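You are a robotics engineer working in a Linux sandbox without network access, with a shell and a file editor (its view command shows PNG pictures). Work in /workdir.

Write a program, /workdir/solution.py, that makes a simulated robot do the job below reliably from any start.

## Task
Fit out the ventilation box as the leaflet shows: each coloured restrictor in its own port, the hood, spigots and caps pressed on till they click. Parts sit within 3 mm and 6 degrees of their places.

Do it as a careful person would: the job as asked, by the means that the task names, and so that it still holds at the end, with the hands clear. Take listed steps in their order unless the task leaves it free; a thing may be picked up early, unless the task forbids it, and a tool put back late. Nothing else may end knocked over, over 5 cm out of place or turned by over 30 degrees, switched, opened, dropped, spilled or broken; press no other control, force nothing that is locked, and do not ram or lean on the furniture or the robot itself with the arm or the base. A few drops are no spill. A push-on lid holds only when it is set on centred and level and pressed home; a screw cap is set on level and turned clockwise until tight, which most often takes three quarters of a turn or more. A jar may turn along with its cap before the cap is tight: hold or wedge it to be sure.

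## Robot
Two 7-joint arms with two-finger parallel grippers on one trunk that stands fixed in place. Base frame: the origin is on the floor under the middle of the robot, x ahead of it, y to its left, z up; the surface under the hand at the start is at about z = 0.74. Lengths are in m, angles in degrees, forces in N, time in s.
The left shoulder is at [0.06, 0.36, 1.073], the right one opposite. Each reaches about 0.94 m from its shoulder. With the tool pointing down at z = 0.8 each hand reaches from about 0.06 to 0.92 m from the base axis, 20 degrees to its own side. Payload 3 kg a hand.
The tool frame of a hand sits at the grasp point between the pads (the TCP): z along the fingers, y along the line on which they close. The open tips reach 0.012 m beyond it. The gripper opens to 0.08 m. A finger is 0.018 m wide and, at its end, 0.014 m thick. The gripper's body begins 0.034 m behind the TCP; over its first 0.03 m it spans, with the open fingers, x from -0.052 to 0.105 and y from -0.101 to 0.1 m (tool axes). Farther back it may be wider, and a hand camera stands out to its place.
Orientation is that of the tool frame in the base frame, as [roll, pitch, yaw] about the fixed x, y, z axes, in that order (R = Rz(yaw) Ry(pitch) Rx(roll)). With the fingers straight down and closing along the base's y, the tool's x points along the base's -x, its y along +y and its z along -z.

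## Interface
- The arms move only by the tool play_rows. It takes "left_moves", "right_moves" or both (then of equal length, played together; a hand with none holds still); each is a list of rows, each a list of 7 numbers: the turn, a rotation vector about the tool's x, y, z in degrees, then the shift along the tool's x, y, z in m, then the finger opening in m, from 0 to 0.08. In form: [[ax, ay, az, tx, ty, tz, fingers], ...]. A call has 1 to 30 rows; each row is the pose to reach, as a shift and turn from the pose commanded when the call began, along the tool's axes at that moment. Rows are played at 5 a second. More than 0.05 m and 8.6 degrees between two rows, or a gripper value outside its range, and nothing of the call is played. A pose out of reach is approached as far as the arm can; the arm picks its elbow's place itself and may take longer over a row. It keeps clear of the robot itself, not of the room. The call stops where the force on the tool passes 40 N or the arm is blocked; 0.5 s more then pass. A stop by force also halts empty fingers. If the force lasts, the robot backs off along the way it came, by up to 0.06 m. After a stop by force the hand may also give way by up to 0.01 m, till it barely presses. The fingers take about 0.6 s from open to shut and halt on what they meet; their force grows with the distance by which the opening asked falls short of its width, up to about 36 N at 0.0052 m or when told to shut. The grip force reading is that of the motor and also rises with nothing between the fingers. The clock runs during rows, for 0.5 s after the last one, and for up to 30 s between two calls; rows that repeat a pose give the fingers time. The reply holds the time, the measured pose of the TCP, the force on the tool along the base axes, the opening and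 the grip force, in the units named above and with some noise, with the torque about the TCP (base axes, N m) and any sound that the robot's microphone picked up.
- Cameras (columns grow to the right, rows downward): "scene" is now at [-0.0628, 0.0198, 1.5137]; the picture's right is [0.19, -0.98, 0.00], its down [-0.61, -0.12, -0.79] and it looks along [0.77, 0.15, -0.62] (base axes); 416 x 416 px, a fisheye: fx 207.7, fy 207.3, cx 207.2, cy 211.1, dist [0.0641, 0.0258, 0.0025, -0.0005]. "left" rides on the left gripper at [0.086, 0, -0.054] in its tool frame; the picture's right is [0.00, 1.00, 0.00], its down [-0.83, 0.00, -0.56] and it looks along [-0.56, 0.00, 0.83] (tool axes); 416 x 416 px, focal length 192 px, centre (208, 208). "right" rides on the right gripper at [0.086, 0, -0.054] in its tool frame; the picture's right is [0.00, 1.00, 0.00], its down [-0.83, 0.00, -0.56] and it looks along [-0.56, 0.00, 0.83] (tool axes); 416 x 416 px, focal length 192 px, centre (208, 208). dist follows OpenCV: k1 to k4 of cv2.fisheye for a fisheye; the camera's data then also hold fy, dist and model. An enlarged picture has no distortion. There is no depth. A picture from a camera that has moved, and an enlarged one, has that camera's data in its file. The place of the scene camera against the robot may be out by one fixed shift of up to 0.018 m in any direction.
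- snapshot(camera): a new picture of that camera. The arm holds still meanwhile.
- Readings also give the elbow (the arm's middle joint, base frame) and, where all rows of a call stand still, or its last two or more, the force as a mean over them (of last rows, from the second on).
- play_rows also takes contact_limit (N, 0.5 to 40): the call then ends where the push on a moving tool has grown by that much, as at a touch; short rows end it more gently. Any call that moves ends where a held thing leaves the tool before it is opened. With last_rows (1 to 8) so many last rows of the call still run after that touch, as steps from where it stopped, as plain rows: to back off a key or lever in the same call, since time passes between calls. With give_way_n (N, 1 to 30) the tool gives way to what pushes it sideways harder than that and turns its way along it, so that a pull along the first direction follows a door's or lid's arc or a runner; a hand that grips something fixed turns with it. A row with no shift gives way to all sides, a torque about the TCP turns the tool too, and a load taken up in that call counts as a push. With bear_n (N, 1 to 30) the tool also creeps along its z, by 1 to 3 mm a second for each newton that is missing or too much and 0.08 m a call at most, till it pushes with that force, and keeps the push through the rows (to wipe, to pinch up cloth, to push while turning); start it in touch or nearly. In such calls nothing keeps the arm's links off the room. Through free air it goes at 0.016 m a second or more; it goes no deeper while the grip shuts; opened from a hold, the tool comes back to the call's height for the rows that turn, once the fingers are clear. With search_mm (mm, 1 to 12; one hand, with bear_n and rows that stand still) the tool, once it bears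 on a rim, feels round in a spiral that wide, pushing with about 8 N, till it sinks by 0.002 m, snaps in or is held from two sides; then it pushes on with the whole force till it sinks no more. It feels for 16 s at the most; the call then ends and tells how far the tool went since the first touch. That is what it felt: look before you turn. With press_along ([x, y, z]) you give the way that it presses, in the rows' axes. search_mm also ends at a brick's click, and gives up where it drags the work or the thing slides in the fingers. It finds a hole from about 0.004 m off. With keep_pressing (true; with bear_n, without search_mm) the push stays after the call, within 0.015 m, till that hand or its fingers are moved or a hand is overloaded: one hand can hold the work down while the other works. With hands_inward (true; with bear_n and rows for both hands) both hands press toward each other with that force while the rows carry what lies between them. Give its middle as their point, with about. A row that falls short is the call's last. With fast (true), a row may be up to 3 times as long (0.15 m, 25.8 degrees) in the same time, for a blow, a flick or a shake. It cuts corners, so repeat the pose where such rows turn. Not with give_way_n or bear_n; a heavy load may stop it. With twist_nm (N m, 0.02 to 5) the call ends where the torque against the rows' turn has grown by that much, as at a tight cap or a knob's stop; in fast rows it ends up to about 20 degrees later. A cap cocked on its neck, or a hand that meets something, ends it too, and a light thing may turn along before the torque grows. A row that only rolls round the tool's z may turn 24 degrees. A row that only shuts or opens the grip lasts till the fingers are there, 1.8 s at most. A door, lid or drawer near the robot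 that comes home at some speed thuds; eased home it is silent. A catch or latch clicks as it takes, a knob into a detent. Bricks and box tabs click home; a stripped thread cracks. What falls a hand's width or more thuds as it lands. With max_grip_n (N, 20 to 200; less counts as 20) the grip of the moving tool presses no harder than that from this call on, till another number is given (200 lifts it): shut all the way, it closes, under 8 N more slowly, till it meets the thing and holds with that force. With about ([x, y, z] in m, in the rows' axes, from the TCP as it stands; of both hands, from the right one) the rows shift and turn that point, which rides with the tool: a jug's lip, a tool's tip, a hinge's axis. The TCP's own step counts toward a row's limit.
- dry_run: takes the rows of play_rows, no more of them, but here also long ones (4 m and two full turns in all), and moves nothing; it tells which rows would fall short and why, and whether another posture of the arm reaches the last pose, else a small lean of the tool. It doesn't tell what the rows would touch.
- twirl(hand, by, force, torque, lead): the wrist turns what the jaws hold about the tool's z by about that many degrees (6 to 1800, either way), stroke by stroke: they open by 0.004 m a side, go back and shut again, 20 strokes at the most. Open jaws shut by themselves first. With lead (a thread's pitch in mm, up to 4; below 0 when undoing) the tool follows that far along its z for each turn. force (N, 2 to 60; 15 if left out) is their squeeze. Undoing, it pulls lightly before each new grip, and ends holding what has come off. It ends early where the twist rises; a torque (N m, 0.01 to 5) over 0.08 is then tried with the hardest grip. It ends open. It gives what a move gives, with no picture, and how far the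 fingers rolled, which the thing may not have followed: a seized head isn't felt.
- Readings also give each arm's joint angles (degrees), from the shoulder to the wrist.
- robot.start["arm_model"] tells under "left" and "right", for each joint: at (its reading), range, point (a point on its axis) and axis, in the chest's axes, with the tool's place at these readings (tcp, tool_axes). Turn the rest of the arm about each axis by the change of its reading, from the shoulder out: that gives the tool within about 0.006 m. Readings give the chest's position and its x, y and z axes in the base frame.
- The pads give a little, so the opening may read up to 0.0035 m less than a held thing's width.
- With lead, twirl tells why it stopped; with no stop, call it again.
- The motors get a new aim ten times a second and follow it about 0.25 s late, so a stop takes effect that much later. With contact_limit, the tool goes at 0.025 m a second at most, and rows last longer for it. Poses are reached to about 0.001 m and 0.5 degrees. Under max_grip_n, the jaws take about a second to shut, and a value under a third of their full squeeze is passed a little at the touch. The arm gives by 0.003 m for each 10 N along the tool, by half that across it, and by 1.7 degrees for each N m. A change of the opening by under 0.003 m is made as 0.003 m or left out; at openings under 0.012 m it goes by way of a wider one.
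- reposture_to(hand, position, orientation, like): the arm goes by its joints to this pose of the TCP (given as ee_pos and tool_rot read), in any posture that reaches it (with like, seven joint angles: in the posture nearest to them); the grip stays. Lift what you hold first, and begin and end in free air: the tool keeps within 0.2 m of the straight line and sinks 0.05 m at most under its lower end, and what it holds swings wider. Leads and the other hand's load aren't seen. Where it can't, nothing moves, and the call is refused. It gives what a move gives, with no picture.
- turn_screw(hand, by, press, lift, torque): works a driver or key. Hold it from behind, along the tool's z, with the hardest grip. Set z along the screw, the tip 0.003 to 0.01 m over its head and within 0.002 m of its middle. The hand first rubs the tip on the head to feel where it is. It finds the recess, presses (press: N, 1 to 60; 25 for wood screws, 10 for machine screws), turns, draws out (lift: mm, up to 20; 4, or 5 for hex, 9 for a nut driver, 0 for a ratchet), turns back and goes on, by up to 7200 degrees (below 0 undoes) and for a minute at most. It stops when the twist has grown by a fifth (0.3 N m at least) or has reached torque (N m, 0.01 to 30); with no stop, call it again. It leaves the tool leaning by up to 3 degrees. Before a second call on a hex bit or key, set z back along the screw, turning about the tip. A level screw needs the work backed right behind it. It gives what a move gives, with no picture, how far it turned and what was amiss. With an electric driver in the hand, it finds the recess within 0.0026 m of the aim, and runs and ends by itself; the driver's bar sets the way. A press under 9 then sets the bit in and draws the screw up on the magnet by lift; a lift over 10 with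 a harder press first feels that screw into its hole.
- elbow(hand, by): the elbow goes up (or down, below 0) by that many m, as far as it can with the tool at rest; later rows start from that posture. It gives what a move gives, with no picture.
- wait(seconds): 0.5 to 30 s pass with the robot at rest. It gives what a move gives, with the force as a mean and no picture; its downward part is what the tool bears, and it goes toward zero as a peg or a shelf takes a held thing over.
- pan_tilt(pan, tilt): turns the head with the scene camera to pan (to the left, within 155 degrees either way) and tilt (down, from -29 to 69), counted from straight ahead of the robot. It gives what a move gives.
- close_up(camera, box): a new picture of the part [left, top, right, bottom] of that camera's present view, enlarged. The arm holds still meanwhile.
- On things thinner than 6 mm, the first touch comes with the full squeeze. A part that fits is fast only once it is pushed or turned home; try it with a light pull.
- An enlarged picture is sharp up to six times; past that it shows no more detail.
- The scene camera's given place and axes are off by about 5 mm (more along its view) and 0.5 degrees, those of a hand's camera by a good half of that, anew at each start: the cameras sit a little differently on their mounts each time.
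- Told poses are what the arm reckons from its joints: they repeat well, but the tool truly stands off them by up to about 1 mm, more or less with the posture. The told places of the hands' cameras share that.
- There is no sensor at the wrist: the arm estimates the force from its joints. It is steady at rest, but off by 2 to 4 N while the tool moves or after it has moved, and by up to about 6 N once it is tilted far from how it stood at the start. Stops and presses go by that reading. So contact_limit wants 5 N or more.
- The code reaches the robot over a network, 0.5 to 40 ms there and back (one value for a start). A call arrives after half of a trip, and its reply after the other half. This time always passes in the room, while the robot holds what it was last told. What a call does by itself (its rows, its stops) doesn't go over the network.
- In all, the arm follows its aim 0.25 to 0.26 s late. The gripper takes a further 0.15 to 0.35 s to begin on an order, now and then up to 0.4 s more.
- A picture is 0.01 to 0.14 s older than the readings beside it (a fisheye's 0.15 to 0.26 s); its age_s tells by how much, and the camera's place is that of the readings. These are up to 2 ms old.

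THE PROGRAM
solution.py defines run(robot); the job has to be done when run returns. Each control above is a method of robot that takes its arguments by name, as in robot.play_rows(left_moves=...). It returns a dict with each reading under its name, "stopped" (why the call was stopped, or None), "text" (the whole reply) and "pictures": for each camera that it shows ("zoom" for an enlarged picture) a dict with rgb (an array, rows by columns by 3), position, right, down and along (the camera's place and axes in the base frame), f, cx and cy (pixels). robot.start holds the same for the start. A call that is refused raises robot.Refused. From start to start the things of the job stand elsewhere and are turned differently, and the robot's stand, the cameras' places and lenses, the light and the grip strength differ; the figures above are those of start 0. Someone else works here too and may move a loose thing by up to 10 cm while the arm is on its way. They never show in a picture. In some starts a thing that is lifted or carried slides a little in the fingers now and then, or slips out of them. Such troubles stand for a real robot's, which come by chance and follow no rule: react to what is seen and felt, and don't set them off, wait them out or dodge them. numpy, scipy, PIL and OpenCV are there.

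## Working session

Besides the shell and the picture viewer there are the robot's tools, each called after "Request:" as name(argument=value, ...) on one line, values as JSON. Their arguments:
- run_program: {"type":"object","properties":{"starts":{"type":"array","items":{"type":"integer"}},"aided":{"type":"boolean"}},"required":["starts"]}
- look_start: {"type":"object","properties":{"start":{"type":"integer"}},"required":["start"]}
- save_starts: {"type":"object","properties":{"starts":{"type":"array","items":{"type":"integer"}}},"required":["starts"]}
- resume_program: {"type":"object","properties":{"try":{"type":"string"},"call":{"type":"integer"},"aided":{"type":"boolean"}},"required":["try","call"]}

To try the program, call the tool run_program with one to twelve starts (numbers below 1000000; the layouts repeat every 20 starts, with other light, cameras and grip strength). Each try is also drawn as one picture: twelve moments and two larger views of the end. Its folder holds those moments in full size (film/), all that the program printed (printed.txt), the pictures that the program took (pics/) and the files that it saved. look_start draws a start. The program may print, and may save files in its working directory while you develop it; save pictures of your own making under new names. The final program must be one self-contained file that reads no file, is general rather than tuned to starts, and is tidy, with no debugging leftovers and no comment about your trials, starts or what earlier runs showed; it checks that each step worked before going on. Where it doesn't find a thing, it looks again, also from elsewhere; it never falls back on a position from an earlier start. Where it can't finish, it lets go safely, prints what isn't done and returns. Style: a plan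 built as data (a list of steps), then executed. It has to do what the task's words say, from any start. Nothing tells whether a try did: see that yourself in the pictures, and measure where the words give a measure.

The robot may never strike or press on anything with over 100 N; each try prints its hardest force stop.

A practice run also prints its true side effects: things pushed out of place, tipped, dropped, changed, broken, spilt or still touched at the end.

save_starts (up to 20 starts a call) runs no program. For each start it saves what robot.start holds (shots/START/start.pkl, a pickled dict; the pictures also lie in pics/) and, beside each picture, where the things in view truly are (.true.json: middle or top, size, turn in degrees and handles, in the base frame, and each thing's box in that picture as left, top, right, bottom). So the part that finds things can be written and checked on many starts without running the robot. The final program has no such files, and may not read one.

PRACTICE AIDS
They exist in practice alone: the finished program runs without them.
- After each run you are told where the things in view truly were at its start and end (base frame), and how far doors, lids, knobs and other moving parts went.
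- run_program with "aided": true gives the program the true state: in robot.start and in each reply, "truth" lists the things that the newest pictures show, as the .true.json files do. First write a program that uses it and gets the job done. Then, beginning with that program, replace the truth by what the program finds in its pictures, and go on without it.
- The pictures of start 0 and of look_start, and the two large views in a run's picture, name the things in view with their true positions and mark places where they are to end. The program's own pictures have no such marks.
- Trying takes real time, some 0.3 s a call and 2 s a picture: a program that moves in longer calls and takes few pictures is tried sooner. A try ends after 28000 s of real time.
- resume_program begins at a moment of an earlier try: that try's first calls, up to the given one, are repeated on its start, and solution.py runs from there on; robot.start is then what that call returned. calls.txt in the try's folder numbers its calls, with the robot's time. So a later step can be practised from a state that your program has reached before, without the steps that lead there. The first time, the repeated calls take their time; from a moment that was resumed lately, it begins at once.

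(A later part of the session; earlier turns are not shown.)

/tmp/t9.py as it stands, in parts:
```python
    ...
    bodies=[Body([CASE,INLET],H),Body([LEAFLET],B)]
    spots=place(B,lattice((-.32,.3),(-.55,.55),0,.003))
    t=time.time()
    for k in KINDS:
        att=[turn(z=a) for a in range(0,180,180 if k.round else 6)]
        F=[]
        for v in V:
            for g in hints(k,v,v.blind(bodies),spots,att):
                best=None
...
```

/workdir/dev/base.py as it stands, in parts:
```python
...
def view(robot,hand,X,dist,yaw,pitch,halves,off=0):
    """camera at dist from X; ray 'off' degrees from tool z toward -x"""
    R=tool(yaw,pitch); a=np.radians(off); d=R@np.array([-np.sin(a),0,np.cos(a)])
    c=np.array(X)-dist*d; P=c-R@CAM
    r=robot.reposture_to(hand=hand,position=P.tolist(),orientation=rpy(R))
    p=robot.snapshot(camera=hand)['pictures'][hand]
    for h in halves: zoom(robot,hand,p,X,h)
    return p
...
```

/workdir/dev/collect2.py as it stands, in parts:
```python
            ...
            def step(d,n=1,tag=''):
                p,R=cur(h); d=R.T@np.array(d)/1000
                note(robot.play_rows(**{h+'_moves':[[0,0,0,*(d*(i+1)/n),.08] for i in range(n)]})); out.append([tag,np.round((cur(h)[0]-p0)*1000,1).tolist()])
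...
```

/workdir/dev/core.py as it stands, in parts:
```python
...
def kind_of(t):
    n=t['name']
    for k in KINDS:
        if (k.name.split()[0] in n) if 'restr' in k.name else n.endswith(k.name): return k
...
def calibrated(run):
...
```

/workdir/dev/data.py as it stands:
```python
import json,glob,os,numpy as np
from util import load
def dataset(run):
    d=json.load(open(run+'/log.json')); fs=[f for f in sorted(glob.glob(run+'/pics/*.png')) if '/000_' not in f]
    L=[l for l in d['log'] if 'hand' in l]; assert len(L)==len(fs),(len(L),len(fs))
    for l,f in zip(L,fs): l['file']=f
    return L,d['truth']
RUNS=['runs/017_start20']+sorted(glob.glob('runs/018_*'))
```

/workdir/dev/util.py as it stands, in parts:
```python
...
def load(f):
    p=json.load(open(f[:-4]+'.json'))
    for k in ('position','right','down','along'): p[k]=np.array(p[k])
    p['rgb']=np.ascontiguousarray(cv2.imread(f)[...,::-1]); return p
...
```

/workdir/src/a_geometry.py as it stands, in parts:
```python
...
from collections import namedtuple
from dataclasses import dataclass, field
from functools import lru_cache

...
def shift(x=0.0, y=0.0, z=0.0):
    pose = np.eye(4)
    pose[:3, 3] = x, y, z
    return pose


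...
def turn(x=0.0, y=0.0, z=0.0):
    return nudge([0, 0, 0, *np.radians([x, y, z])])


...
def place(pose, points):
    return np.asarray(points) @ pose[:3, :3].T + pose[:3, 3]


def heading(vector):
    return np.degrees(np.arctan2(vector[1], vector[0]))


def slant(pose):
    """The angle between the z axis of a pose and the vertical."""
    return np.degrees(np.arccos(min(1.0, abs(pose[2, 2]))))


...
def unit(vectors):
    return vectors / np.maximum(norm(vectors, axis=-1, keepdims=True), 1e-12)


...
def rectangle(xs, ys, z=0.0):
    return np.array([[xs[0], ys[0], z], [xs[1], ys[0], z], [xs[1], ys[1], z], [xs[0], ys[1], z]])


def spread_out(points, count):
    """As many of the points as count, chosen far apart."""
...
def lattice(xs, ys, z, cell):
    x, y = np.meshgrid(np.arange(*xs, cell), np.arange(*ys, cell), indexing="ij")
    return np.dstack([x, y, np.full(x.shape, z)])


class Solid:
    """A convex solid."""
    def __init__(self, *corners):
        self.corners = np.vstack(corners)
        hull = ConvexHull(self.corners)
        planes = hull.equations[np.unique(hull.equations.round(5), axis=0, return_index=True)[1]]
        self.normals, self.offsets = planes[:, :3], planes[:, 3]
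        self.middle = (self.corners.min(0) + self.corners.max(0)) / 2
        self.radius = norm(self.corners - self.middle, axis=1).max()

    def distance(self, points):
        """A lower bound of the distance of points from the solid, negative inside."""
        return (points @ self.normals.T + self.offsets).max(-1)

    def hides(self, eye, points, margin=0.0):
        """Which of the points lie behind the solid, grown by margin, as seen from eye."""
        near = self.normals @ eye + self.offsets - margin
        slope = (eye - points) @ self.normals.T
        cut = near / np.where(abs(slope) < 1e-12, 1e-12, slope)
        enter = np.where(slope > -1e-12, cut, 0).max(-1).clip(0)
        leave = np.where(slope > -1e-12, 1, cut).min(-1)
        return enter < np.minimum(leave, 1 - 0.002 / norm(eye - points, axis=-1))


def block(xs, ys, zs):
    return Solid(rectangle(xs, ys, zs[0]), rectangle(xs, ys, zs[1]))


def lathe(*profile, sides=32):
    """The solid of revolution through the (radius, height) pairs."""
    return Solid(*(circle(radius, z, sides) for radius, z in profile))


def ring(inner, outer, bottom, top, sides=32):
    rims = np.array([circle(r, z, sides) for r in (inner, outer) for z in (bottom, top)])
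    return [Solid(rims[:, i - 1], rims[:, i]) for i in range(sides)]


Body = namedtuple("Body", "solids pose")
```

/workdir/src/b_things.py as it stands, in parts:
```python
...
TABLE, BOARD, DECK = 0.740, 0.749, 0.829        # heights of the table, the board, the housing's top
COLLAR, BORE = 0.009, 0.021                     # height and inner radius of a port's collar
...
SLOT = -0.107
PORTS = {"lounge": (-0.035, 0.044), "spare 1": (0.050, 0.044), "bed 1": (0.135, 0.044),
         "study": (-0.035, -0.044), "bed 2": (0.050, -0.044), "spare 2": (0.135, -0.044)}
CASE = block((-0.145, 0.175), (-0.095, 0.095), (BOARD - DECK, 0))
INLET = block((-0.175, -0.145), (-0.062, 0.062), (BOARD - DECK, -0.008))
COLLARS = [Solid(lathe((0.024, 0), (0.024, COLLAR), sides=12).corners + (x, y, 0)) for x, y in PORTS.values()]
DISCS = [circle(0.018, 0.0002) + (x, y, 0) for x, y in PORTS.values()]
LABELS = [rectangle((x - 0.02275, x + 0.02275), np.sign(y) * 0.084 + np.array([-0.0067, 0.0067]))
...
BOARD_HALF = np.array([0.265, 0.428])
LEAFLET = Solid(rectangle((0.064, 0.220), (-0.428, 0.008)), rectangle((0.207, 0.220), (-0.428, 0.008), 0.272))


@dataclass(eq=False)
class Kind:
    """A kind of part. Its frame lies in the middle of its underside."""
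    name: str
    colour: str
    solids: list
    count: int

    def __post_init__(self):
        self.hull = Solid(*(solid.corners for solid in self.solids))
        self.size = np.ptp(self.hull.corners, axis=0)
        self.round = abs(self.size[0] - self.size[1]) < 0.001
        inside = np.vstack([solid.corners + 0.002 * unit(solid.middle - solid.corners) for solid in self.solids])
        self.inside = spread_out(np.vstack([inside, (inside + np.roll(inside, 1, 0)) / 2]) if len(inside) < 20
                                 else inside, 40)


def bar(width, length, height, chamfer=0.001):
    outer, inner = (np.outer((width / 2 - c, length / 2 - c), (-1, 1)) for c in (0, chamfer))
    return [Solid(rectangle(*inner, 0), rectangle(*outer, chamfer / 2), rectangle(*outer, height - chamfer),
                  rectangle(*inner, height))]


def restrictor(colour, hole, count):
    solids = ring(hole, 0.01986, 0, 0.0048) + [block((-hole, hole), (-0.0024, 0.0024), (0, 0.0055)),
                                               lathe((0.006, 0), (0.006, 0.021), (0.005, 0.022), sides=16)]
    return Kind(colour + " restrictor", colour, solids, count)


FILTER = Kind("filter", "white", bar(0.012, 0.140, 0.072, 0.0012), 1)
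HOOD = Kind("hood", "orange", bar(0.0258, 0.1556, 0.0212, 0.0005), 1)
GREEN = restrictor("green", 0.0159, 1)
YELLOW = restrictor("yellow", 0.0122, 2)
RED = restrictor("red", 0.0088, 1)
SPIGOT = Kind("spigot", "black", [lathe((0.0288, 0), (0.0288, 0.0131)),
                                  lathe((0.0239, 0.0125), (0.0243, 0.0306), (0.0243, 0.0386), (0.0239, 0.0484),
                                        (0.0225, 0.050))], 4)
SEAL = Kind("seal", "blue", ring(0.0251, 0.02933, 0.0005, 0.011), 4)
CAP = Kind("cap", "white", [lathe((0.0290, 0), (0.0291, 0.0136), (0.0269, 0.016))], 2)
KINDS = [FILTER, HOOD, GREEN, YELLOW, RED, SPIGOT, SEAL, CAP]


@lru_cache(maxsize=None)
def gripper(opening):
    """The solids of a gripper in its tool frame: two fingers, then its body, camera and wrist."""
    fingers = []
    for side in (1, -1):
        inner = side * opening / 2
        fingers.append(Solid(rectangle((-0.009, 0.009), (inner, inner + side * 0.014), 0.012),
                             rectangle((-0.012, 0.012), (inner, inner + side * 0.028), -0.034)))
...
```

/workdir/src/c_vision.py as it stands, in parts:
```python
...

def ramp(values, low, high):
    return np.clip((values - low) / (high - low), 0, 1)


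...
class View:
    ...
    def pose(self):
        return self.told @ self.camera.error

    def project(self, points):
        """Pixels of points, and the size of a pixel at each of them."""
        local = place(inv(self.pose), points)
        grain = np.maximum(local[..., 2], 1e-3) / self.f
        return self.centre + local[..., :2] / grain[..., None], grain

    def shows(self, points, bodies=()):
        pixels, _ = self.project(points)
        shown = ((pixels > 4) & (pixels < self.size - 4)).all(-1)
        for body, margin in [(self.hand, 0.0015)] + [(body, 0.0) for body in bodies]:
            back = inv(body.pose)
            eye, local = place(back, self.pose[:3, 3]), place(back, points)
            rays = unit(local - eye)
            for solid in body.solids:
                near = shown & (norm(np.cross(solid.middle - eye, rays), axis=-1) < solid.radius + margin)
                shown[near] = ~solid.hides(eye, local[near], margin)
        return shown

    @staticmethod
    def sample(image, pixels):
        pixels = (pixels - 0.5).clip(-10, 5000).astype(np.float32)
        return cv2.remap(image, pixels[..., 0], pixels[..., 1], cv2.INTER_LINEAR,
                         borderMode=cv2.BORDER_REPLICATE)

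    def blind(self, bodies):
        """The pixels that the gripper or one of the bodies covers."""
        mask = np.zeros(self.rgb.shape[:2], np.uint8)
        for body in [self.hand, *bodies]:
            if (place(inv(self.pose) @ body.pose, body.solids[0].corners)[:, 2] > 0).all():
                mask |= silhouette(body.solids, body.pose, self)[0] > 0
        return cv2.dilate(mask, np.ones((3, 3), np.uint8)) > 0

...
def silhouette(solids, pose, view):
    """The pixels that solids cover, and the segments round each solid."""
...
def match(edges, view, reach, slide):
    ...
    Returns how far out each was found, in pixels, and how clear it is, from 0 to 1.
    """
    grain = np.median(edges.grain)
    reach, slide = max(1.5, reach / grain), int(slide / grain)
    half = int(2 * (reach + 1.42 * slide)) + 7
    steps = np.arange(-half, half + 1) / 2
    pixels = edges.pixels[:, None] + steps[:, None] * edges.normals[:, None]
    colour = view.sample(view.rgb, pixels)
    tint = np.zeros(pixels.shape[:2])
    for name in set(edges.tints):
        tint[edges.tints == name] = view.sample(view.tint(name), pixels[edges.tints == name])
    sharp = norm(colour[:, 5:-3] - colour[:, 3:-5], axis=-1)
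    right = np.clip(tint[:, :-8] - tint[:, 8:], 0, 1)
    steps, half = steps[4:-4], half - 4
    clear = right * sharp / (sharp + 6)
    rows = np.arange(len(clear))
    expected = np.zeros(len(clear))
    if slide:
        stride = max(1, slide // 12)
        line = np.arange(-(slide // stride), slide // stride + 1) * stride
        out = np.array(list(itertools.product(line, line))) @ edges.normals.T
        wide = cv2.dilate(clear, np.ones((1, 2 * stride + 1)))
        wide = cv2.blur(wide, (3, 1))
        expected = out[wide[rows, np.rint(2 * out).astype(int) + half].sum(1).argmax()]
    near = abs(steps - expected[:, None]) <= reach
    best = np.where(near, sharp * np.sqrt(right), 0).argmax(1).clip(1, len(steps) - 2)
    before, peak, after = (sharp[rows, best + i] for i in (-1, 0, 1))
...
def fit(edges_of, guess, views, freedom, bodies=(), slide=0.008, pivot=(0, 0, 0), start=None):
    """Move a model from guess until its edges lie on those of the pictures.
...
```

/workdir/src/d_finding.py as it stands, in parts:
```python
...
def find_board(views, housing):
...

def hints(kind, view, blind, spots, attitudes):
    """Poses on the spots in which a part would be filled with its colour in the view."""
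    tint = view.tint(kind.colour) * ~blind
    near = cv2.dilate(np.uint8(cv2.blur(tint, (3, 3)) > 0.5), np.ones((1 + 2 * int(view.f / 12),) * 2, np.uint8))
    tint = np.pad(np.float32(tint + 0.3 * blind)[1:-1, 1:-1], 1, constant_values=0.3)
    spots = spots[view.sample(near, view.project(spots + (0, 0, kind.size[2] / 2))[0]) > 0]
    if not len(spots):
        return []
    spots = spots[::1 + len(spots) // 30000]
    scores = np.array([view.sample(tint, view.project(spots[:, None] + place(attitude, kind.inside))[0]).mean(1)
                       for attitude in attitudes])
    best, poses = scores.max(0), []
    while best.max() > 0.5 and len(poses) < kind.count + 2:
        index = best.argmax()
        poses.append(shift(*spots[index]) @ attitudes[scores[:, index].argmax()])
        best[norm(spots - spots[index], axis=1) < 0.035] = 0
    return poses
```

View /tmp/a.png

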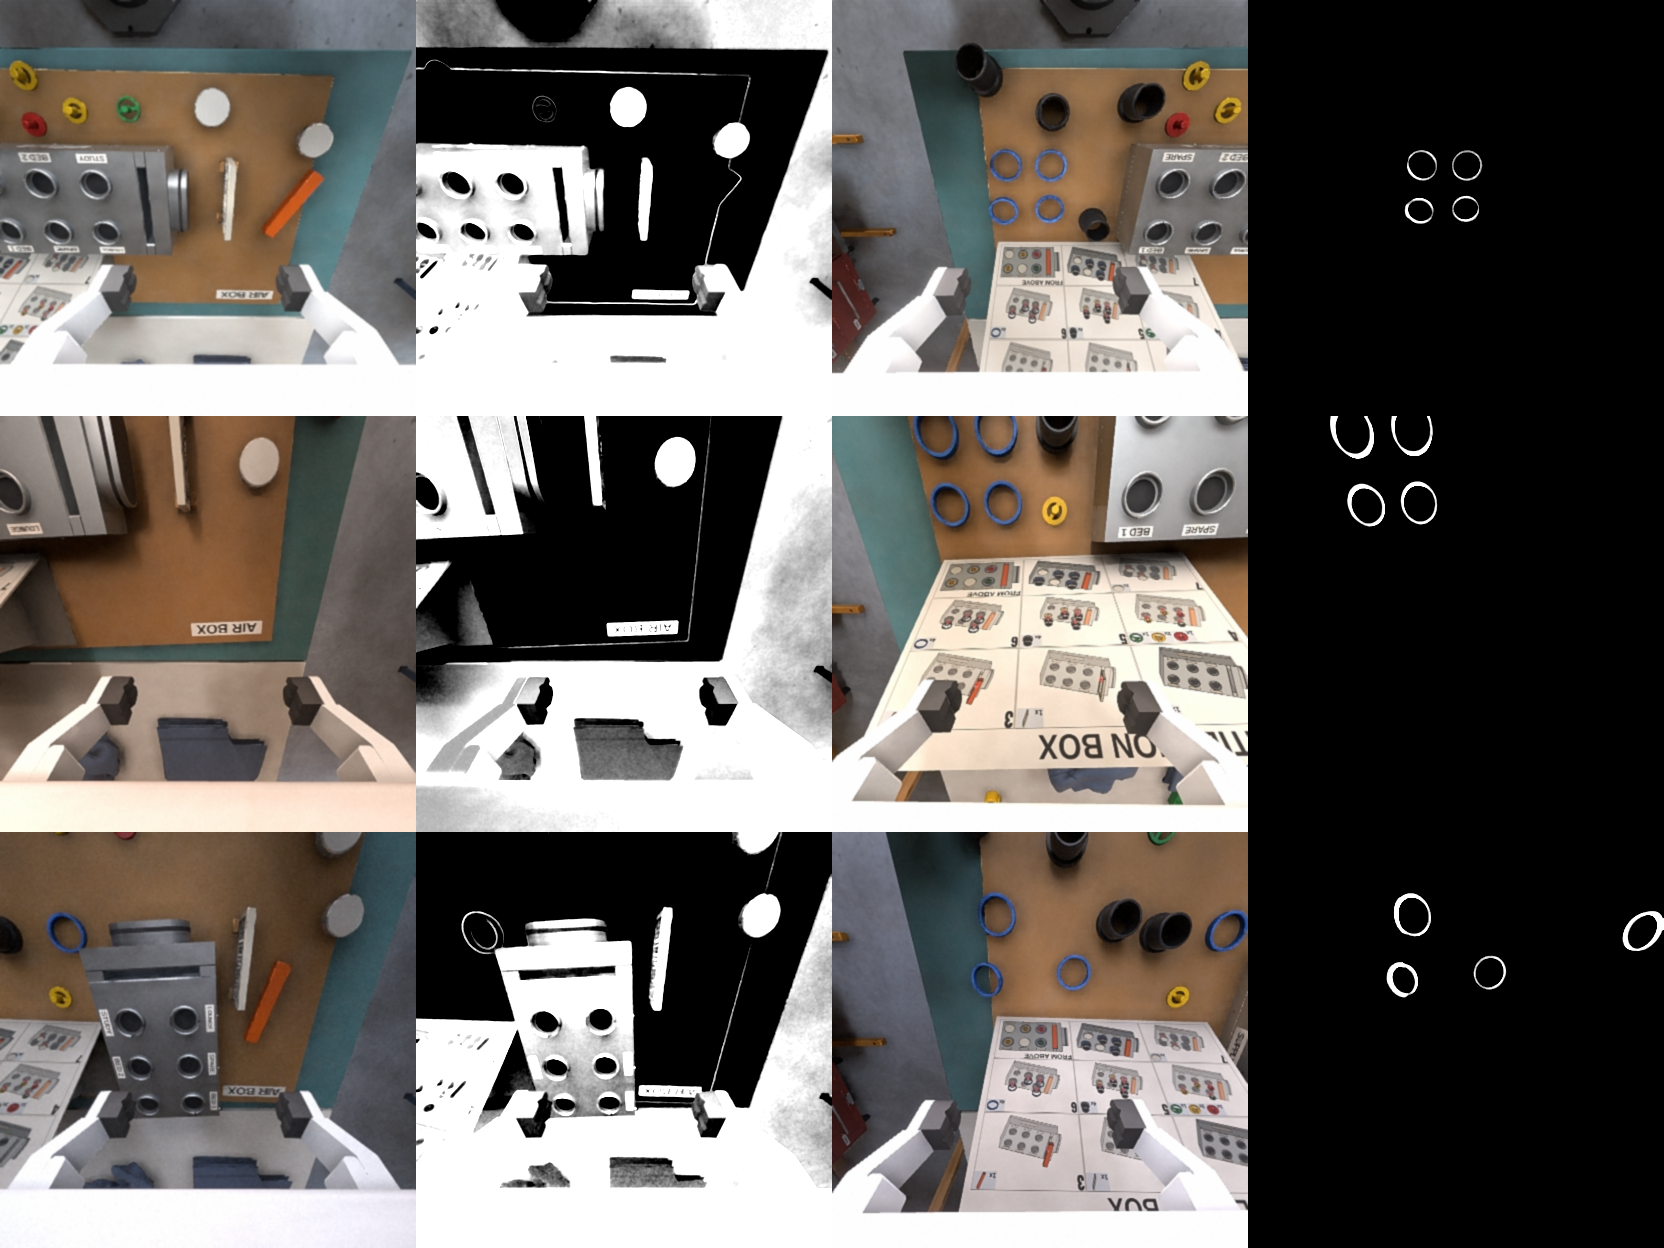

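```bash
cd /workdir; python - <<'E'
p='src/a_geometry.py'; s=open(p).read()
s=s.replace('''        self.normals, self.offsets = planes[:, :3], planes[:, 3]
''','''        self.normals, self.offsets = planes[:, :3], planes[:, 3]
        self.triangles = self.corners[hull.simplices]
''')
s=s.replace('''    def hides(self''','''    def skin(self, spacing):
        """Points all over the surface."""
        points = []
        for a, b, c in self.triangles:
            count = int(norm([b - a, c - b, a - c], axis=1).max() / spacing) + 1
            u, v = np.array(np.triu_indices(count + 1))[..., None] / count
            points.append(a + v * (b - a) + u * (c - b))
        points = np.vstack(points)
        return points[np.unique(np.rint(points / spacing), axis=0, return_index=True)[1]]

    def hides(self''')
open(p,'w').write(s)
p='src/b_things.py'; s=open(p).read()
a=s.index("        inside = np.vstack"); b=s.index("def bar(")
s=s[:a]+'''        skin = np.vstack([solid.skin(0.003) for solid in self.solids])
        self.skin = skin[norm(skin[:, :2], axis=1) >= self.bore]


'''+s[b:]
s=s.replace("    count: int\n","    count: int\n    bore: float = 0.0\n")
s=s.replace("(0.0225, 0.050))], 4)","(0.0225, 0.050))], 4, bore=0.021)")
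s=s.replace('''LEAFLET = Solid''','''BENCH = block((-0.31, 0.30), (-0.54, 0.54), (-0.04, TABLE - BOARD))
LEAFLET = Solid''')
open(p,'w').write(s)
p='src/c_vision.py'; s=open(p).read()
s=s.replace('''    tint = np.zeros(pixels.shape[:2])
    for name in set(edges.tints):
        tint[edges.tints == name] = view.sample(view.tint(name), pixels[edges.tints == name])
    sharp = norm(colour[:, 5:-3] - colour[:, 3:-5], axis=-1)
    right = np.clip(tint[:, :-8] - tint[:, 8:], 0, 1)
''','''    sharp = norm(colour[:, 5:-3] - colour[:, 3:-5], axis=-1)
    right = np.zeros(sharp.shape)
    for name in set(edges.tints):
        chosen = edges.tints == name
        for cue in CUES.get(name, [name]):
            tint = view.sample(view.tint(cue), pixels[chosen])
            right[chosen] = np.clip(tint[:, :-8] - tint[:, 8:], right[chosen], 1)
''')
s=s.replace('''

def ramp(''','''CUES = {"white": ["white", "grey", "light"]}     # white things stand out by colour or by brightness


def ramp(''',1)
open(p,'w').write(s)
p='src/d_finding.py'; s=open(p).read()
s=s[:s.index("def hints(")]+'''def hints(kind, view, blind, spots, attitudes):
    """Poses on the spots in which a part would be filled with its colour in the view."""
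    tint = view.tint(kind.colour) * ~blind
    near = cv2.blur(tint, (1 + int(view.f / 12),) * 2) > 0.02
    spots = spots[view.sample(np.float32(near), view.project(spots + (0, 0, kind.size[2] / 2))[0]) > 0]
    if not len(spots):
        return []
    spots = spots[::1 + len(spots) // 30000]
    tint = (tint + cv2.dilate(tint, np.ones((3, 3), np.uint8))) / 2 + np.float32(0.3) * blind
    tint = np.pad(tint[1:-1, 1:-1], 1, constant_values=0.3)
    scores = []
    for attitude in attitudes:
        skin = place(attitude, kind.skin)
        pattern = np.vstack([spread_out(skin, 24), spread_out(skin[skin[:, 2] > skin[:, 2].max() - 0.003], 24)])
        scores.append(view.sample(tint, view.project(spots[:, None] + pattern)[0]).mean(1))
    best, poses = np.max(scores, axis=0), []
    while best.max() > 0.45 and len(poses) < kind.count + 2:
        index = best.argmax()
        poses.append(shift(*spots[index]) @ attitudes[np.argmax([score[index] for score in scores])])
        best[norm(spots - spots[index], axis=1) < 0.035] = 0
    return poses
'''
open(p,'w').write(s)
p='/tmp/t9.py'; s=open(p).read()
s=s.replace("v.blind(bodies)","v.blind(bodies)|(silhouette([BENCH],B,v)[0]==0)").replace("(-.32,.3),(-.55,.55)","(-.3,.28),(-.53,.53)").replace("180 if k.round else 6","180 if k.round else 5")
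open(p,'w').write(s)
E
python /tmp/t9.py 3
```

```text
runs/017_start20 H [-0.96  3.35] 0.3 2.4 B (array([769.76, 105.36]), np.float64(-0.7))
   filter +0.94/0.34 +0.90/0.34 -0.63/0.34 -0.61/0.34 -0.57/0.34 -0.45/0.34 -0.12/0.39 -0.03/0.40 -0.03/0.41 -0.00/0.00
   hood +0.97/0.39 -0.65/0.40 -0.62/0.38 -0.58/0.19 -0.40/0.18 -0.07/0.16
   green  +0.76/0.25 +0.66/0.30 +0.65/0.24
   yellow +0.91/0.23 +0.83/0.25 +0.80/0.25 +0.76/0.20 +0.73/0.21 +0.71/0.25 +0.57/0.27 +0.52/0.24
   red re +0.94/0.21 +0.90/0.23 +0.87/0.21 +0.86/0.25
   spigot +0.98/0.22 +0.96/0.24 +0.95/0.23 +0.94/0.22 +0.88/0.24 +0.87/0.28 +0.84/0.23 +0.42/0.24 -0.20/0.25 -0.17/0.27 +0.12/0.22 -0.12/0.22 -0.09/0.24 -0.07/0.25 -0.06/0.16 -0.02/0.25
   seal +0.81/0.49 +0.78/0.49 +0.60/0.29 +0.25/0.53
   cap +0.83/0.19 -0.81/0.19 -0.78/0.19 +0.63/0.19 -0.62/0.20 -0.36/0.09 -0.26/0.18 -0.18/0.18 -0.12/0.10 -0.10/0.06 -0.00/0.00 -0.00/0.00 -0.00/0.23
14.363547801971436
runs/018_start32 H [-1.91 -3.87] 0.1 2.0 B (array([541.55,  30.99]), np.float64(1.5))
   filter +0.83/0.34 +0.74/0.31 -0.55/0.34 -0.54/0.34 -0.40/0.37 -0.28/0.36
   hood +0.93/0.37 -0.64/0.37 -0.57/0.37 -0.21/0.18 -0.17/0.14 -0.15/0.29 -0.15/0.25 -0.14/0.24 -0.09/0.16
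   green  +0.71/0.35
   yellow +0.94/0.23 +0.87/0.22 +0.75/0.17 +0.62/0.27
   red re +0.98/0.16
   spigot +0.90/0.22 +0.86/0.22 +0.84/0.24 +0.78/0.23 +0.63/0.13 -0.21/0.12 -0.04/0.26 -0.03/0.26 -0.02/0.25 -0.00/0.15
   seal +0.89/0.49 +0.81/0.51 +0.74/0.49
   cap +0.72/0.19 -0.68/0.21 +0.65/0.22 -0.23/0.18 -0.20/0.18 -0.20/0.18 -0.11/0.18 -0.02/0.19
7.663248777389526
runs/018_start35 H [ 0.52 -0.09] -0.4 1.8 B (array([642.35, 120.39]), np.float64(-1.9))
   filter +0.83/0.34 +0.81/0.37 -0.57/0.35 -0.51/0.34 -0.47/0.39 -0.46/0.34
   hood +0.78/0.34 +0.71/0.39 -0.50/0.35 -0.43/0.38 -0.43/0.34 -0.40/0.40
   green  +0.55/0.29 +0.27/0.22 -0.05/0.31
   yellow +0.85/0.22 +0.78/0.22 +0.67/0.22 +0.67/0.24 +0.66/0.16 +0.54/0.11 -0.06/0.23 -0.00/0.19
   red re +0.98/0.18
   spigot +0.93/0.24 +0.92/0.23 +0.90/0.23 +0.89/0.23 +0.88/0.27 +0.45/0.22 -0.27/0.18 -0.21/0.24 -0.16/0.26 -0.14/0.23 -0.14/0.19 -0.12/0.17 -0.10/0.18 -0.07/0.19 -0.05/0.23 -0.03/0.25 -0.00/0.23 -0.00/0.25 -0.00/0.24
   seal +0.80/0.52 +0.71/0.55 +0.70/0.49 +0.69/0.55 +0.61/0.49 +0.61/0.45 +0.53/0.19 +0.39/0.57 +0.33/0.49
   cap +0.76/0.22 +0.76/0.20 +0.68/0.20 -0.32/0.18 -0.26/0.18 -0.25/0.18 -0.13/0.19 -0.08/0.18
9.273810863494873
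runs/018_start43 H [-0.03 -0.95] -0.1 1.9 B (array([721.94, 118.38]), np.float64(1.5))
   filter +0.90/0.34 +0.86/0.34 -0.64/0.34 -0.52/0.34 -0.24/0.34 -0.13/0.36 -0.01/0.25
   hood +0.96/0.33 +0.84/0.40 -0.72/0.30 -0.61/0.35 -0.53/0.42 -0.50/0.39
   green  +0.61/0.34 +0.61/0.25
   yellow +0.94/0.19 +0.80/0.28 +0.76/0.21 +0.68/0.28 +0.58/0.24 +0.56/0.19 -0.10/0.29 -0.08/0.25 -0.01/0.27
   red re +0.86/0.14 +0.16/0.09
   spigot +0.96/0.22 +0.95/0.23 +0.95/0.25 +0.94/0.21 +0.93/0.21 +0.91/0.25 +0.88/0.22 +0.74/0.28 +0.73/0.25 -0.26/0.22 -0.17/0.17 -0.13/0.27 -0.12/0.23 -0.09/0.22 -0.00/0.23
   seal +0.80/0.54 +0.78/0.53 +0.78/0.59 +0.77/0.49 +0.72/0.32 +0.66/0.54 +0.65/0.49 +0.54/0.52 +0.54/0.30 +0.45/0.49 +0.40/0.52
   cap +0.82/0.19 +0.77/0.21 +0.72/0.19 +0.58/0.21 -0.23/0.18 -0.23/0.15 -0.14/0.18 -0.10/0.18
11.893721580505371
```

```bash
cd /workdir; python - <<'E'
import pickle,numpy as np
for i in (0,3,7,15):
    s=pickle.load(open(f'shots/{i}/start.pkl','rb')); print(s['chest position'],s['arm_model']['left']['point'][:2],s['left_ee_pos'],s['right_ee_pos'],s['left_tool_rot'])
print([k for k in s])
E
grep -h -i "snap" runs/01[0-4]*/printed.txt | head -20; sed -n 1,12p runs/014_start0/calls.txt | cut -c1-200
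```

```text
[-0.0001, 0.0001, 1.073] [[0.06, 0.36, 0.0], [0.06, 0.36, 0.0]] [0.4907, 0.1895, 1.0341] [0.5603, -0.1978, 1.0608] [-180.0, 0.0, 180.0]
[-0.0001, 0.0001, 1.0729] [[0.06, 0.36, 0.0], [0.06, 0.36, 0.0]] [0.5505, 0.2494, 1.0939] [0.6298, -0.173, 1.1103] [180.0, 0.0, 180.0]
[0.0001, 0.0001, 1.073] [[0.06, 0.36, 0.0], [0.06, 0.36, 0.0]] [0.498, 0.2941, 1.0897] [0.6181, -0.2127, 1.0338] [180.0, 0.0, 180.0]
[0.0001, 0.0, 1.0727] [[0.06, 0.36, 0.0], [0.06, 0.36, 0.0]] [0.4898, 0.3294, 1.0413] [0.5717, -0.152, 1.119] [-180.0, 0.0, 180.0]
['stopped', 'text', 'clock', 'left_ee_pos', 'left_tool_rot', 'left_ft_force', 'left_torque', 'left_grip_width', 'left_grasp_force', 'left_joint angles', 'left_elbow', 'right_ee_pos', 'right_tool_rot', 'right_ft_force', 'right_torque', 'right_grip_width', 'right_grasp_force', 'right_joint angles', 'right_elbow', 'chest position', 'chest axes', 'head pan, tilt', 'pictures', 'arm_model']
press        t=97.9 p=[0.6668, 0.07, 0.8699] F=[-4.4, 4.4, 20.7] w=0.0472 g=36.1 st= ['heard: snap'] ['heard']
press        t=90.6 p=[0.7565, 0.0683, 0.8582] F=[-4.9, 2.7, 16.8] w=0.0 g=26.5 st= ['heard: snap', 'stops so far: 1, the hardest at 42 N'] ['heard', 'stops so far']
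press [0.7141, 0.226, 0.8473] F [-4.0, 3.4, 24.0] w 0.0256 36.4  snap
1 1.5 s reposture_to
2 4.6 s reposture_to
3 4.6 s snapshot
4 4.7 s close_up
5 7.5 s reposture_to
6 7.5 s snapshot
7 7.5 s close_up
```

```bash
cd /workdir; python - <<'E'
p='src/b_things.py'; s=open(p).read()
s=s.replace('''COLLARS = [Solid(lathe((0.024, 0), (0.024, COLLAR), sides=12).corners + (x, y, 0)) for x, y in PORTS.values()]
''','''RIM = ring(BORE, 0.024, 0, COLLAR, sides=16)
''')
s=s.replace('''BENCH = block''','''PLATE = block(*np.outer(BOARD_HALF, (-1, 1)), (TABLE - BOARD, 0))
BENCH = block''')
a=s.index("@dataclass(eq=False)\nclass Kind"); b=s.index("@lru_cache")
s=s[:a]+'''@dataclass(eq=False)
class Kind:
    """A kind of part and how it is handled. Its frame lies in the middle of its underside."""
    name: str
    colour: str
    count: int
    solids: list
    grip: float                 # height of the TCP over the underside
    width: float                # opening read while it is held
    span: float                 # opening with which the fingers come and go
    seat: float = 0.0           # height of the underside over the housing's top when it is in place
    mouth: float = COLLAR       # that height where it first meets its place
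    release: float = None       # that height where it is let go, if it drops into place by itself
    aside: float = 0.0          # distance of the TCP from the axis
    bore: float = 0.0           # radius within which one can look through it
    keyed: bool = False         # it has to lie along or across the housing
    snaps: bool = False

    def __post_init__(self):
        self.hull = Solid(*(solid.corners for solid in self.solids))
        self.size = np.ptp(self.hull.corners, axis=0)
        self.round = abs(self.size[0] - self.size[1]) < 0.001
        skin = np.vstack([solid.skin(0.003) for solid in self.solids])
        self.skin = skin[norm(skin[:, :2], axis=1) >= self.bore]


def bar(width, length, height, chamfer):
    outer, inner = (np.outer((width / 2 - c, length / 2 - c), (-1, 1)) for c in (0, chamfer))
    return [Solid(rectangle(*inner, 0), rectangle(*outer, chamfer / 2), rectangle(*outer, height - chamfer),
                  rectangle(*inner, height))]


def restrictor(colour, count, hole):
    solids = ring(hole, 0.01986, 0, 0.0048) + [block((-hole, hole), (-0.0024, 0.0024), (0, 0.0055)),
                                               lathe((0.006, 0), (0.006, 0.021), (0.005, 0.022), sides=16)]
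    return Kind(colour + " restrictor", colour, count, solids, grip=0.0235, width=0.0108, span=0.028, keyed=True)


FILTER = Kind("filter", "white", 1, bar(0.012, 0.140, 0.072, 0.0012), grip=0.070, width=0.0115, span=0.030,
              seat=-0.056, mouth=0.0, release=-0.053, keyed=True)
HOOD = Kind("hood", "orange", 1, bar(0.0258, 0.1556, 0.0212, 0.0005), grip=0.018, width=0.0256, span=0.044,
            mouth=0.016, keyed=True, snaps=True)
GREEN = restrictor("green", 1, 0.0159)
YELLOW = restrictor("yellow", 2, 0.0122)
RED = restrictor("red", 1, 0.0088)
SPIGOT = Kind("spigot", "black", 4,
              [lathe((0.0288, 0), (0.0288, 0.0131)),
               lathe((0.0239, 0.0125), (0.0243, 0.0306), (0.0243, 0.0386), (0.0239, 0.0484), (0.0225, 0.050))],
              grip=0.041, width=0.0475, span=0.064, bore=0.021, snaps=True)
SEAL = Kind("seal", "blue", 4, ring(0.0251, 0.02933, 0.0005, 0.011), grip=0.017, width=0.005, span=0.018,
            seat=0.0125, mouth=0.050, release=0.046, aside=0.0272)
CAP = Kind("cap", "white", 2, [lathe((0.0290, 0), (0.0291, 0.0136), (0.0269, 0.016))], grip=0.018, width=0.0565,
           span=0.070, snaps=True)
KINDS = [FILTER, HOOD, GREEN, YELLOW, RED, SPIGOT, SEAL, CAP]

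Step = namedtuple("Step", "kind place")
PLACES = {"slot": (SLOT, 0.0), **PORTS}
ROOMS = {"lounge": GREEN, "bed 1": YELLOW, "bed 2": YELLOW, "study": RED}
STEPS = [Step(FILTER, "slot"),
         Step(HOOD, "slot"),
         *(Step(kind, room) for room, kind in ROOMS.items()),
         *(Step(SPIGOT, room) for room in ROOMS),
         *(Step(SEAL, room) for room in ROOMS),
         Step(CAP, "spare 1"),
         Step(CAP, "spare 2")]


def seat_of(step):
    """Where the part of a step belongs, in the housing's frame."""
    return shift(*PLACES[step.place], step.kind.seat)


'''+s[b:]
s+='''

@lru_cache(maxsize=None)
def gripper_skin(opening):
    solids = gripper(opening)
    return np.vstack([solid.skin(spacing) for solid, spacing in zip(solids, (0.003, 0.003, 0.008, 0.008, 0.008, 0.02))])
'''
open(p,'w').write(s)

p='src/d_finding.py'; s=open(p).read()
s=s.replace('''    near = cv2.blur(tint, (1 + int(view.f / 12),) * 2) > 0.02
    spots = spots[view.sample(np.float32(near), view.project(spots + (0, 0, kind.size[2] / 2))[0]) > 0]
''','''    apart = cv2.distanceTransform(np.uint8(cv2.blur(tint, (2, 2)) < 0.5), cv2.DIST_L2, 3)
    pixels, grain = view.project(spots + (0, 0, kind.size[2] / 2))
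    spots = spots[(view.sample(apart, pixels) * grain < 0.03) & ((pixels > 0) & (pixels < view.size)).all(-1)]
''')
s=s.replace("< 0.035] = 0","< kind.size[1] * 0.7] = 0")
s+='''

@dataclass(eq=False)
class Part:
    kind: Kind
    pose: np.ndarray


class Scene:
    """What is known of the room: the housing, the board, the loose parts and the steps done."""

    def __init__(self):
        self.housing = self.board = None
        self.loose, self.done = [], []

    def seated(self):
        return [Part(step.kind, self.housing @ seat_of(step)) for step in self.done]

    def obstacles(self, but=None):
        parts = [Body([part.kind.hull] if len(part.kind.solids) > 2 else part.kind.solids, part.pose)
                 for part in self.loose + self.seated() if part is not but]
        rims = [Body([RIM_HULL], self.housing @ shift(*port)) for port in PORTS.values()]
        return [Body([CASE, INLET], self.housing), Body([LEAFLET], self.board), Body([PLATE, BENCH], self.board),
                *rims, *parts]

    def screens(self, but=None):
        """The bodies that can hide something from a camera."""
        parts = [Body(part.kind.solids, part.pose) for part in self.loose + self.seated() if part is not but]
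        rims = [Body(RIM, self.housing @ shift(*port)) for port in PORTS.values()]
        return [Body([CASE, INLET], self.housing), Body([LEAFLET], self.board), *rims, *parts]

    def gaps(self, points, but=None):
        """How near the points come to each obstacle within 3 cm."""
        gaps = []
        for body in self.obstacles(but):
            local = place(inv(body.pose), points)
            for solid in body.solids:
                near = local[((local > solid.corners.min(0) - 0.03) & (local < solid.corners.max(0) + 0.03)).all(1)]
                gaps.append(solid.distance(near).min(initial=0.03))
        return np.array(gaps)

    def rests(self, kind, pose):
        """How a part may rest at about this pose: flat, or leaning over the board's edge."""
        flat = shift(*pose[:2, 3]) @ turn(z=heading(pose[:, 0]))
        local = place(inv(self.board), pose[:3, 3])[:2]
        beyond = abs(local) - BOARD_HALF
        rests = [(shift(z=BOARD) @ flat, 1.0)] if beyond.max() < 0.006 else []
        if beyond.max() > -0.006:
            outward = self.board[:3, beyond.argmax()] * np.sign(local[beyond.argmax()])
            for angle in (0, 10, 18, 26):
                tilt = turn(*angle * np.cross((0, 0, 1), outward)) @ turn(z=heading(pose[:, 0]))
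                lowest = place(tilt, kind.hull.corners)[:, 2].min()
                if -lowest < 0.012:
                    rests.append((shift(*pose[:2, 3], TABLE - lowest) @ tilt, 5.0))
        return rests

    def measure(self, kind, pose, view, but=None, slide=0.008):
        """Fit a part that rests near the pose."""
        screens, edges_of = self.screens(but), partial(part_edges, kind)
        best = max((fit(edges_of, rest, [view], (0.006, 0.006, 0.0005 + 0.0004 * tilt, tilt, tilt, 8), screens, slide)
                    for rest, tilt in self.rests(kind, pose)), key=lambda found: found.support)
        if kind.round and kind.keyed:
            best = max((fit(edges_of, best.pose @ turn(z=yaw), [view], (0.001, 0.001, 0.001, 1, 1, 20), screens, 0.003)
                        for yaw in range(0, 180, 30)), key=lambda found: found.support)
        return best

    def missing(self, kind):
        return kind.count - sum(part.kind is kind for part in self.loose + self.seated())

    def taken(self, kind, pose):
        """Whether a part at this pose would lie in something known."""
        points = place(pose, spread_out(kind.skin, 60))
        return any(np.mean(solid.distance(place(inv(body.pose), points)) < 0.001) > 0.25
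                   for body in self.obstacles() for solid in body.solids if solid not in (PLATE, BENCH))

    def discover(self, views):
        """Add the parts that the views show and that are not yet accounted for."""
        spots = place(self.board, lattice((-0.30, 0.29), (-0.53, 0.53), 0, 0.003))
        for kind in filter(self.missing, KINDS):
            attitudes = [turn(z=yaw) for yaw in range(0, 180, 180 if kind.round else 5)]
            fits = []
            for view in views:
                blind = view.blind(self.screens()) | (silhouette([BENCH], self.board, view)[0] == 0)
                fits += [self.measure(kind, hint, view, slide=0.004)
                         for hint in hints(kind, view, blind, spots, attitudes)]
            for found in sorted(fits, key=lambda found: -found.support * min(found.length, 0.18)):
                if self.missing(kind) and found.support > 0.5 and found.length > 0.1 and not self.taken(kind, found.pose):
                    self.loose.append(Part(kind, found.pose))
'''
open(p,'w').write(s)
p='src/b_things.py'; s=open(p).read()
s=s.replace('''RIM = ring(BORE, 0.024, 0, COLLAR, sides=16)
''','''RIM = ring(BORE, 0.024, 0, COLLAR, sides=16)
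RIM_HULL = lathe((0.024, 0), (0.024, COLLAR), sides=16)
''')
open(p,'w').write(s)
p='src/a_geometry.py'; s=open(p).read()
s=s.replace("import lru_cache","import lru_cache, partial").replace("import dataclass, field","import dataclass")
open(p,'w').write(s)

p='src/c_vision.py'; s=open(p).read()
old=s[s.index("        for body, margin in [(self.hand"):s.index("        return shown")]
new='''        for body, margin in [(self.hand, 0.0015)] + [(body, 0.0) for body in bodies]:
            back = inv(body.pose)
            eye, local = place(back, self.pose[:3, 3]), place(back, points)
            rays = unit(local - eye)
            towards = np.array([solid.middle for solid in body.solids]) - eye
            radii = np.array([solid.radius for solid in body.solids]) + margin
            crossed = (rays @ towards.T) ** 2 > (towards ** 2).sum(1) - radii ** 2
            for index in np.flatnonzero(crossed[shown].any(0)):
                near = shown & crossed[:, index]
                shown[near] = ~body.solids[index].hides(eye, local[near], margin)
'''
s=s.replace(old,new)
open(p,'w').write(s)
E
cat > /tmp/t9.py <<'E'
import sys; sys.path.insert(0,'dev')
from core import *
for run in RUNS:
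    L,T,cams,H=calibrated(run); V=[l['view'] for l in L if l['tag']=='over']
    S=Scene(); S.housing=H; S.board=find_board(V,H)
    t=time.time(); S.discover(V); out=[]
    for p in S.loose:
        tr=[t_ for t_ in T if kind_of(t_) is p.kind]; d=min(norm(p.pose[:2,3]-t_['centre'][:2]) for t_ in tr)
        out.append('%s %.0f%s'%(p.kind.name[:3],d*1000,'/%.0f'%slant(p.pose) if slant(p.pose)>4 else ''))
    print(run[-4:],round(time.time()-t),len(S.loose),[k.name for k in KINDS if S.missing(k)],', '.join(out))
E
python /tmp/t9.py
```

```text
rt20 18 15 ['spigot'] fil 1, hoo 1, gre 5, yel 1, yel 1, red 2, spi 1, spi 3, spi 1, sea 1, sea 1, sea 1, sea 1, cap 1, cap 194
rt32 8 15 ['spigot'] fil 2, hoo 2, gre 2, yel 0, yel 1, red 0, spi 0, spi 0, spi 1, sea 1, sea 1, sea 1, sea 0, cap 1, cap 195
rt35 11 16 [] fil 3, hoo 1, gre 1, yel 2, yel 2, red 2, spi 1, spi 2, spi 1, spi 6/16, sea 1, sea 2, sea 2, sea 2/17, cap 1, cap 1
rt43 15 16 [] fil 2, hoo 2, gre 1, yel 0, yel 2, red 1, spi 1, spi 2, spi 1, spi 1, sea 1, sea 3/13, sea 2, sea 1, cap 5/18, cap 2
rt47 11 16 [] fil 2, hoo 1, gre 1, yel 1, yel 0, red 1, spi 3, spi 3, spi 3, spi 8/14, sea 3, sea 2, sea 2, sea 3, cap 4/13, cap 111/16
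rt51 12 16 [] fil 1, hoo 1, gre 1, yel 1, yel 3, red 1, spi 2, spi 1, spi 2, spi 6/10, sea 2, sea 1, sea 1, sea 2, cap 1, cap 190/14
rt62 12 16 [] fil 2, hoo 1, gre 2, yel 2, yel 0, red 1, spi 2, spi 0, spi 1, spi 1, sea 1, sea 1/12, sea 1, sea 1, cap 1, cap 222
rt73 10 16 [] fil 1, hoo 7, gre 1, yel 1, yel 1, red 2, spi 1, spi 1, spi 1, spi 1, sea 1, sea 1, sea 1, sea 1/17, cap 1, cap 159
rt84 16 14 ['green restrictor', 'spigot'] fil 2, hoo 2, yel 1, yel 1, red 1, spi 9/21, spi 2, spi 1, sea 2, sea 1, sea 1, sea 1, cap 116/9, cap 1
```

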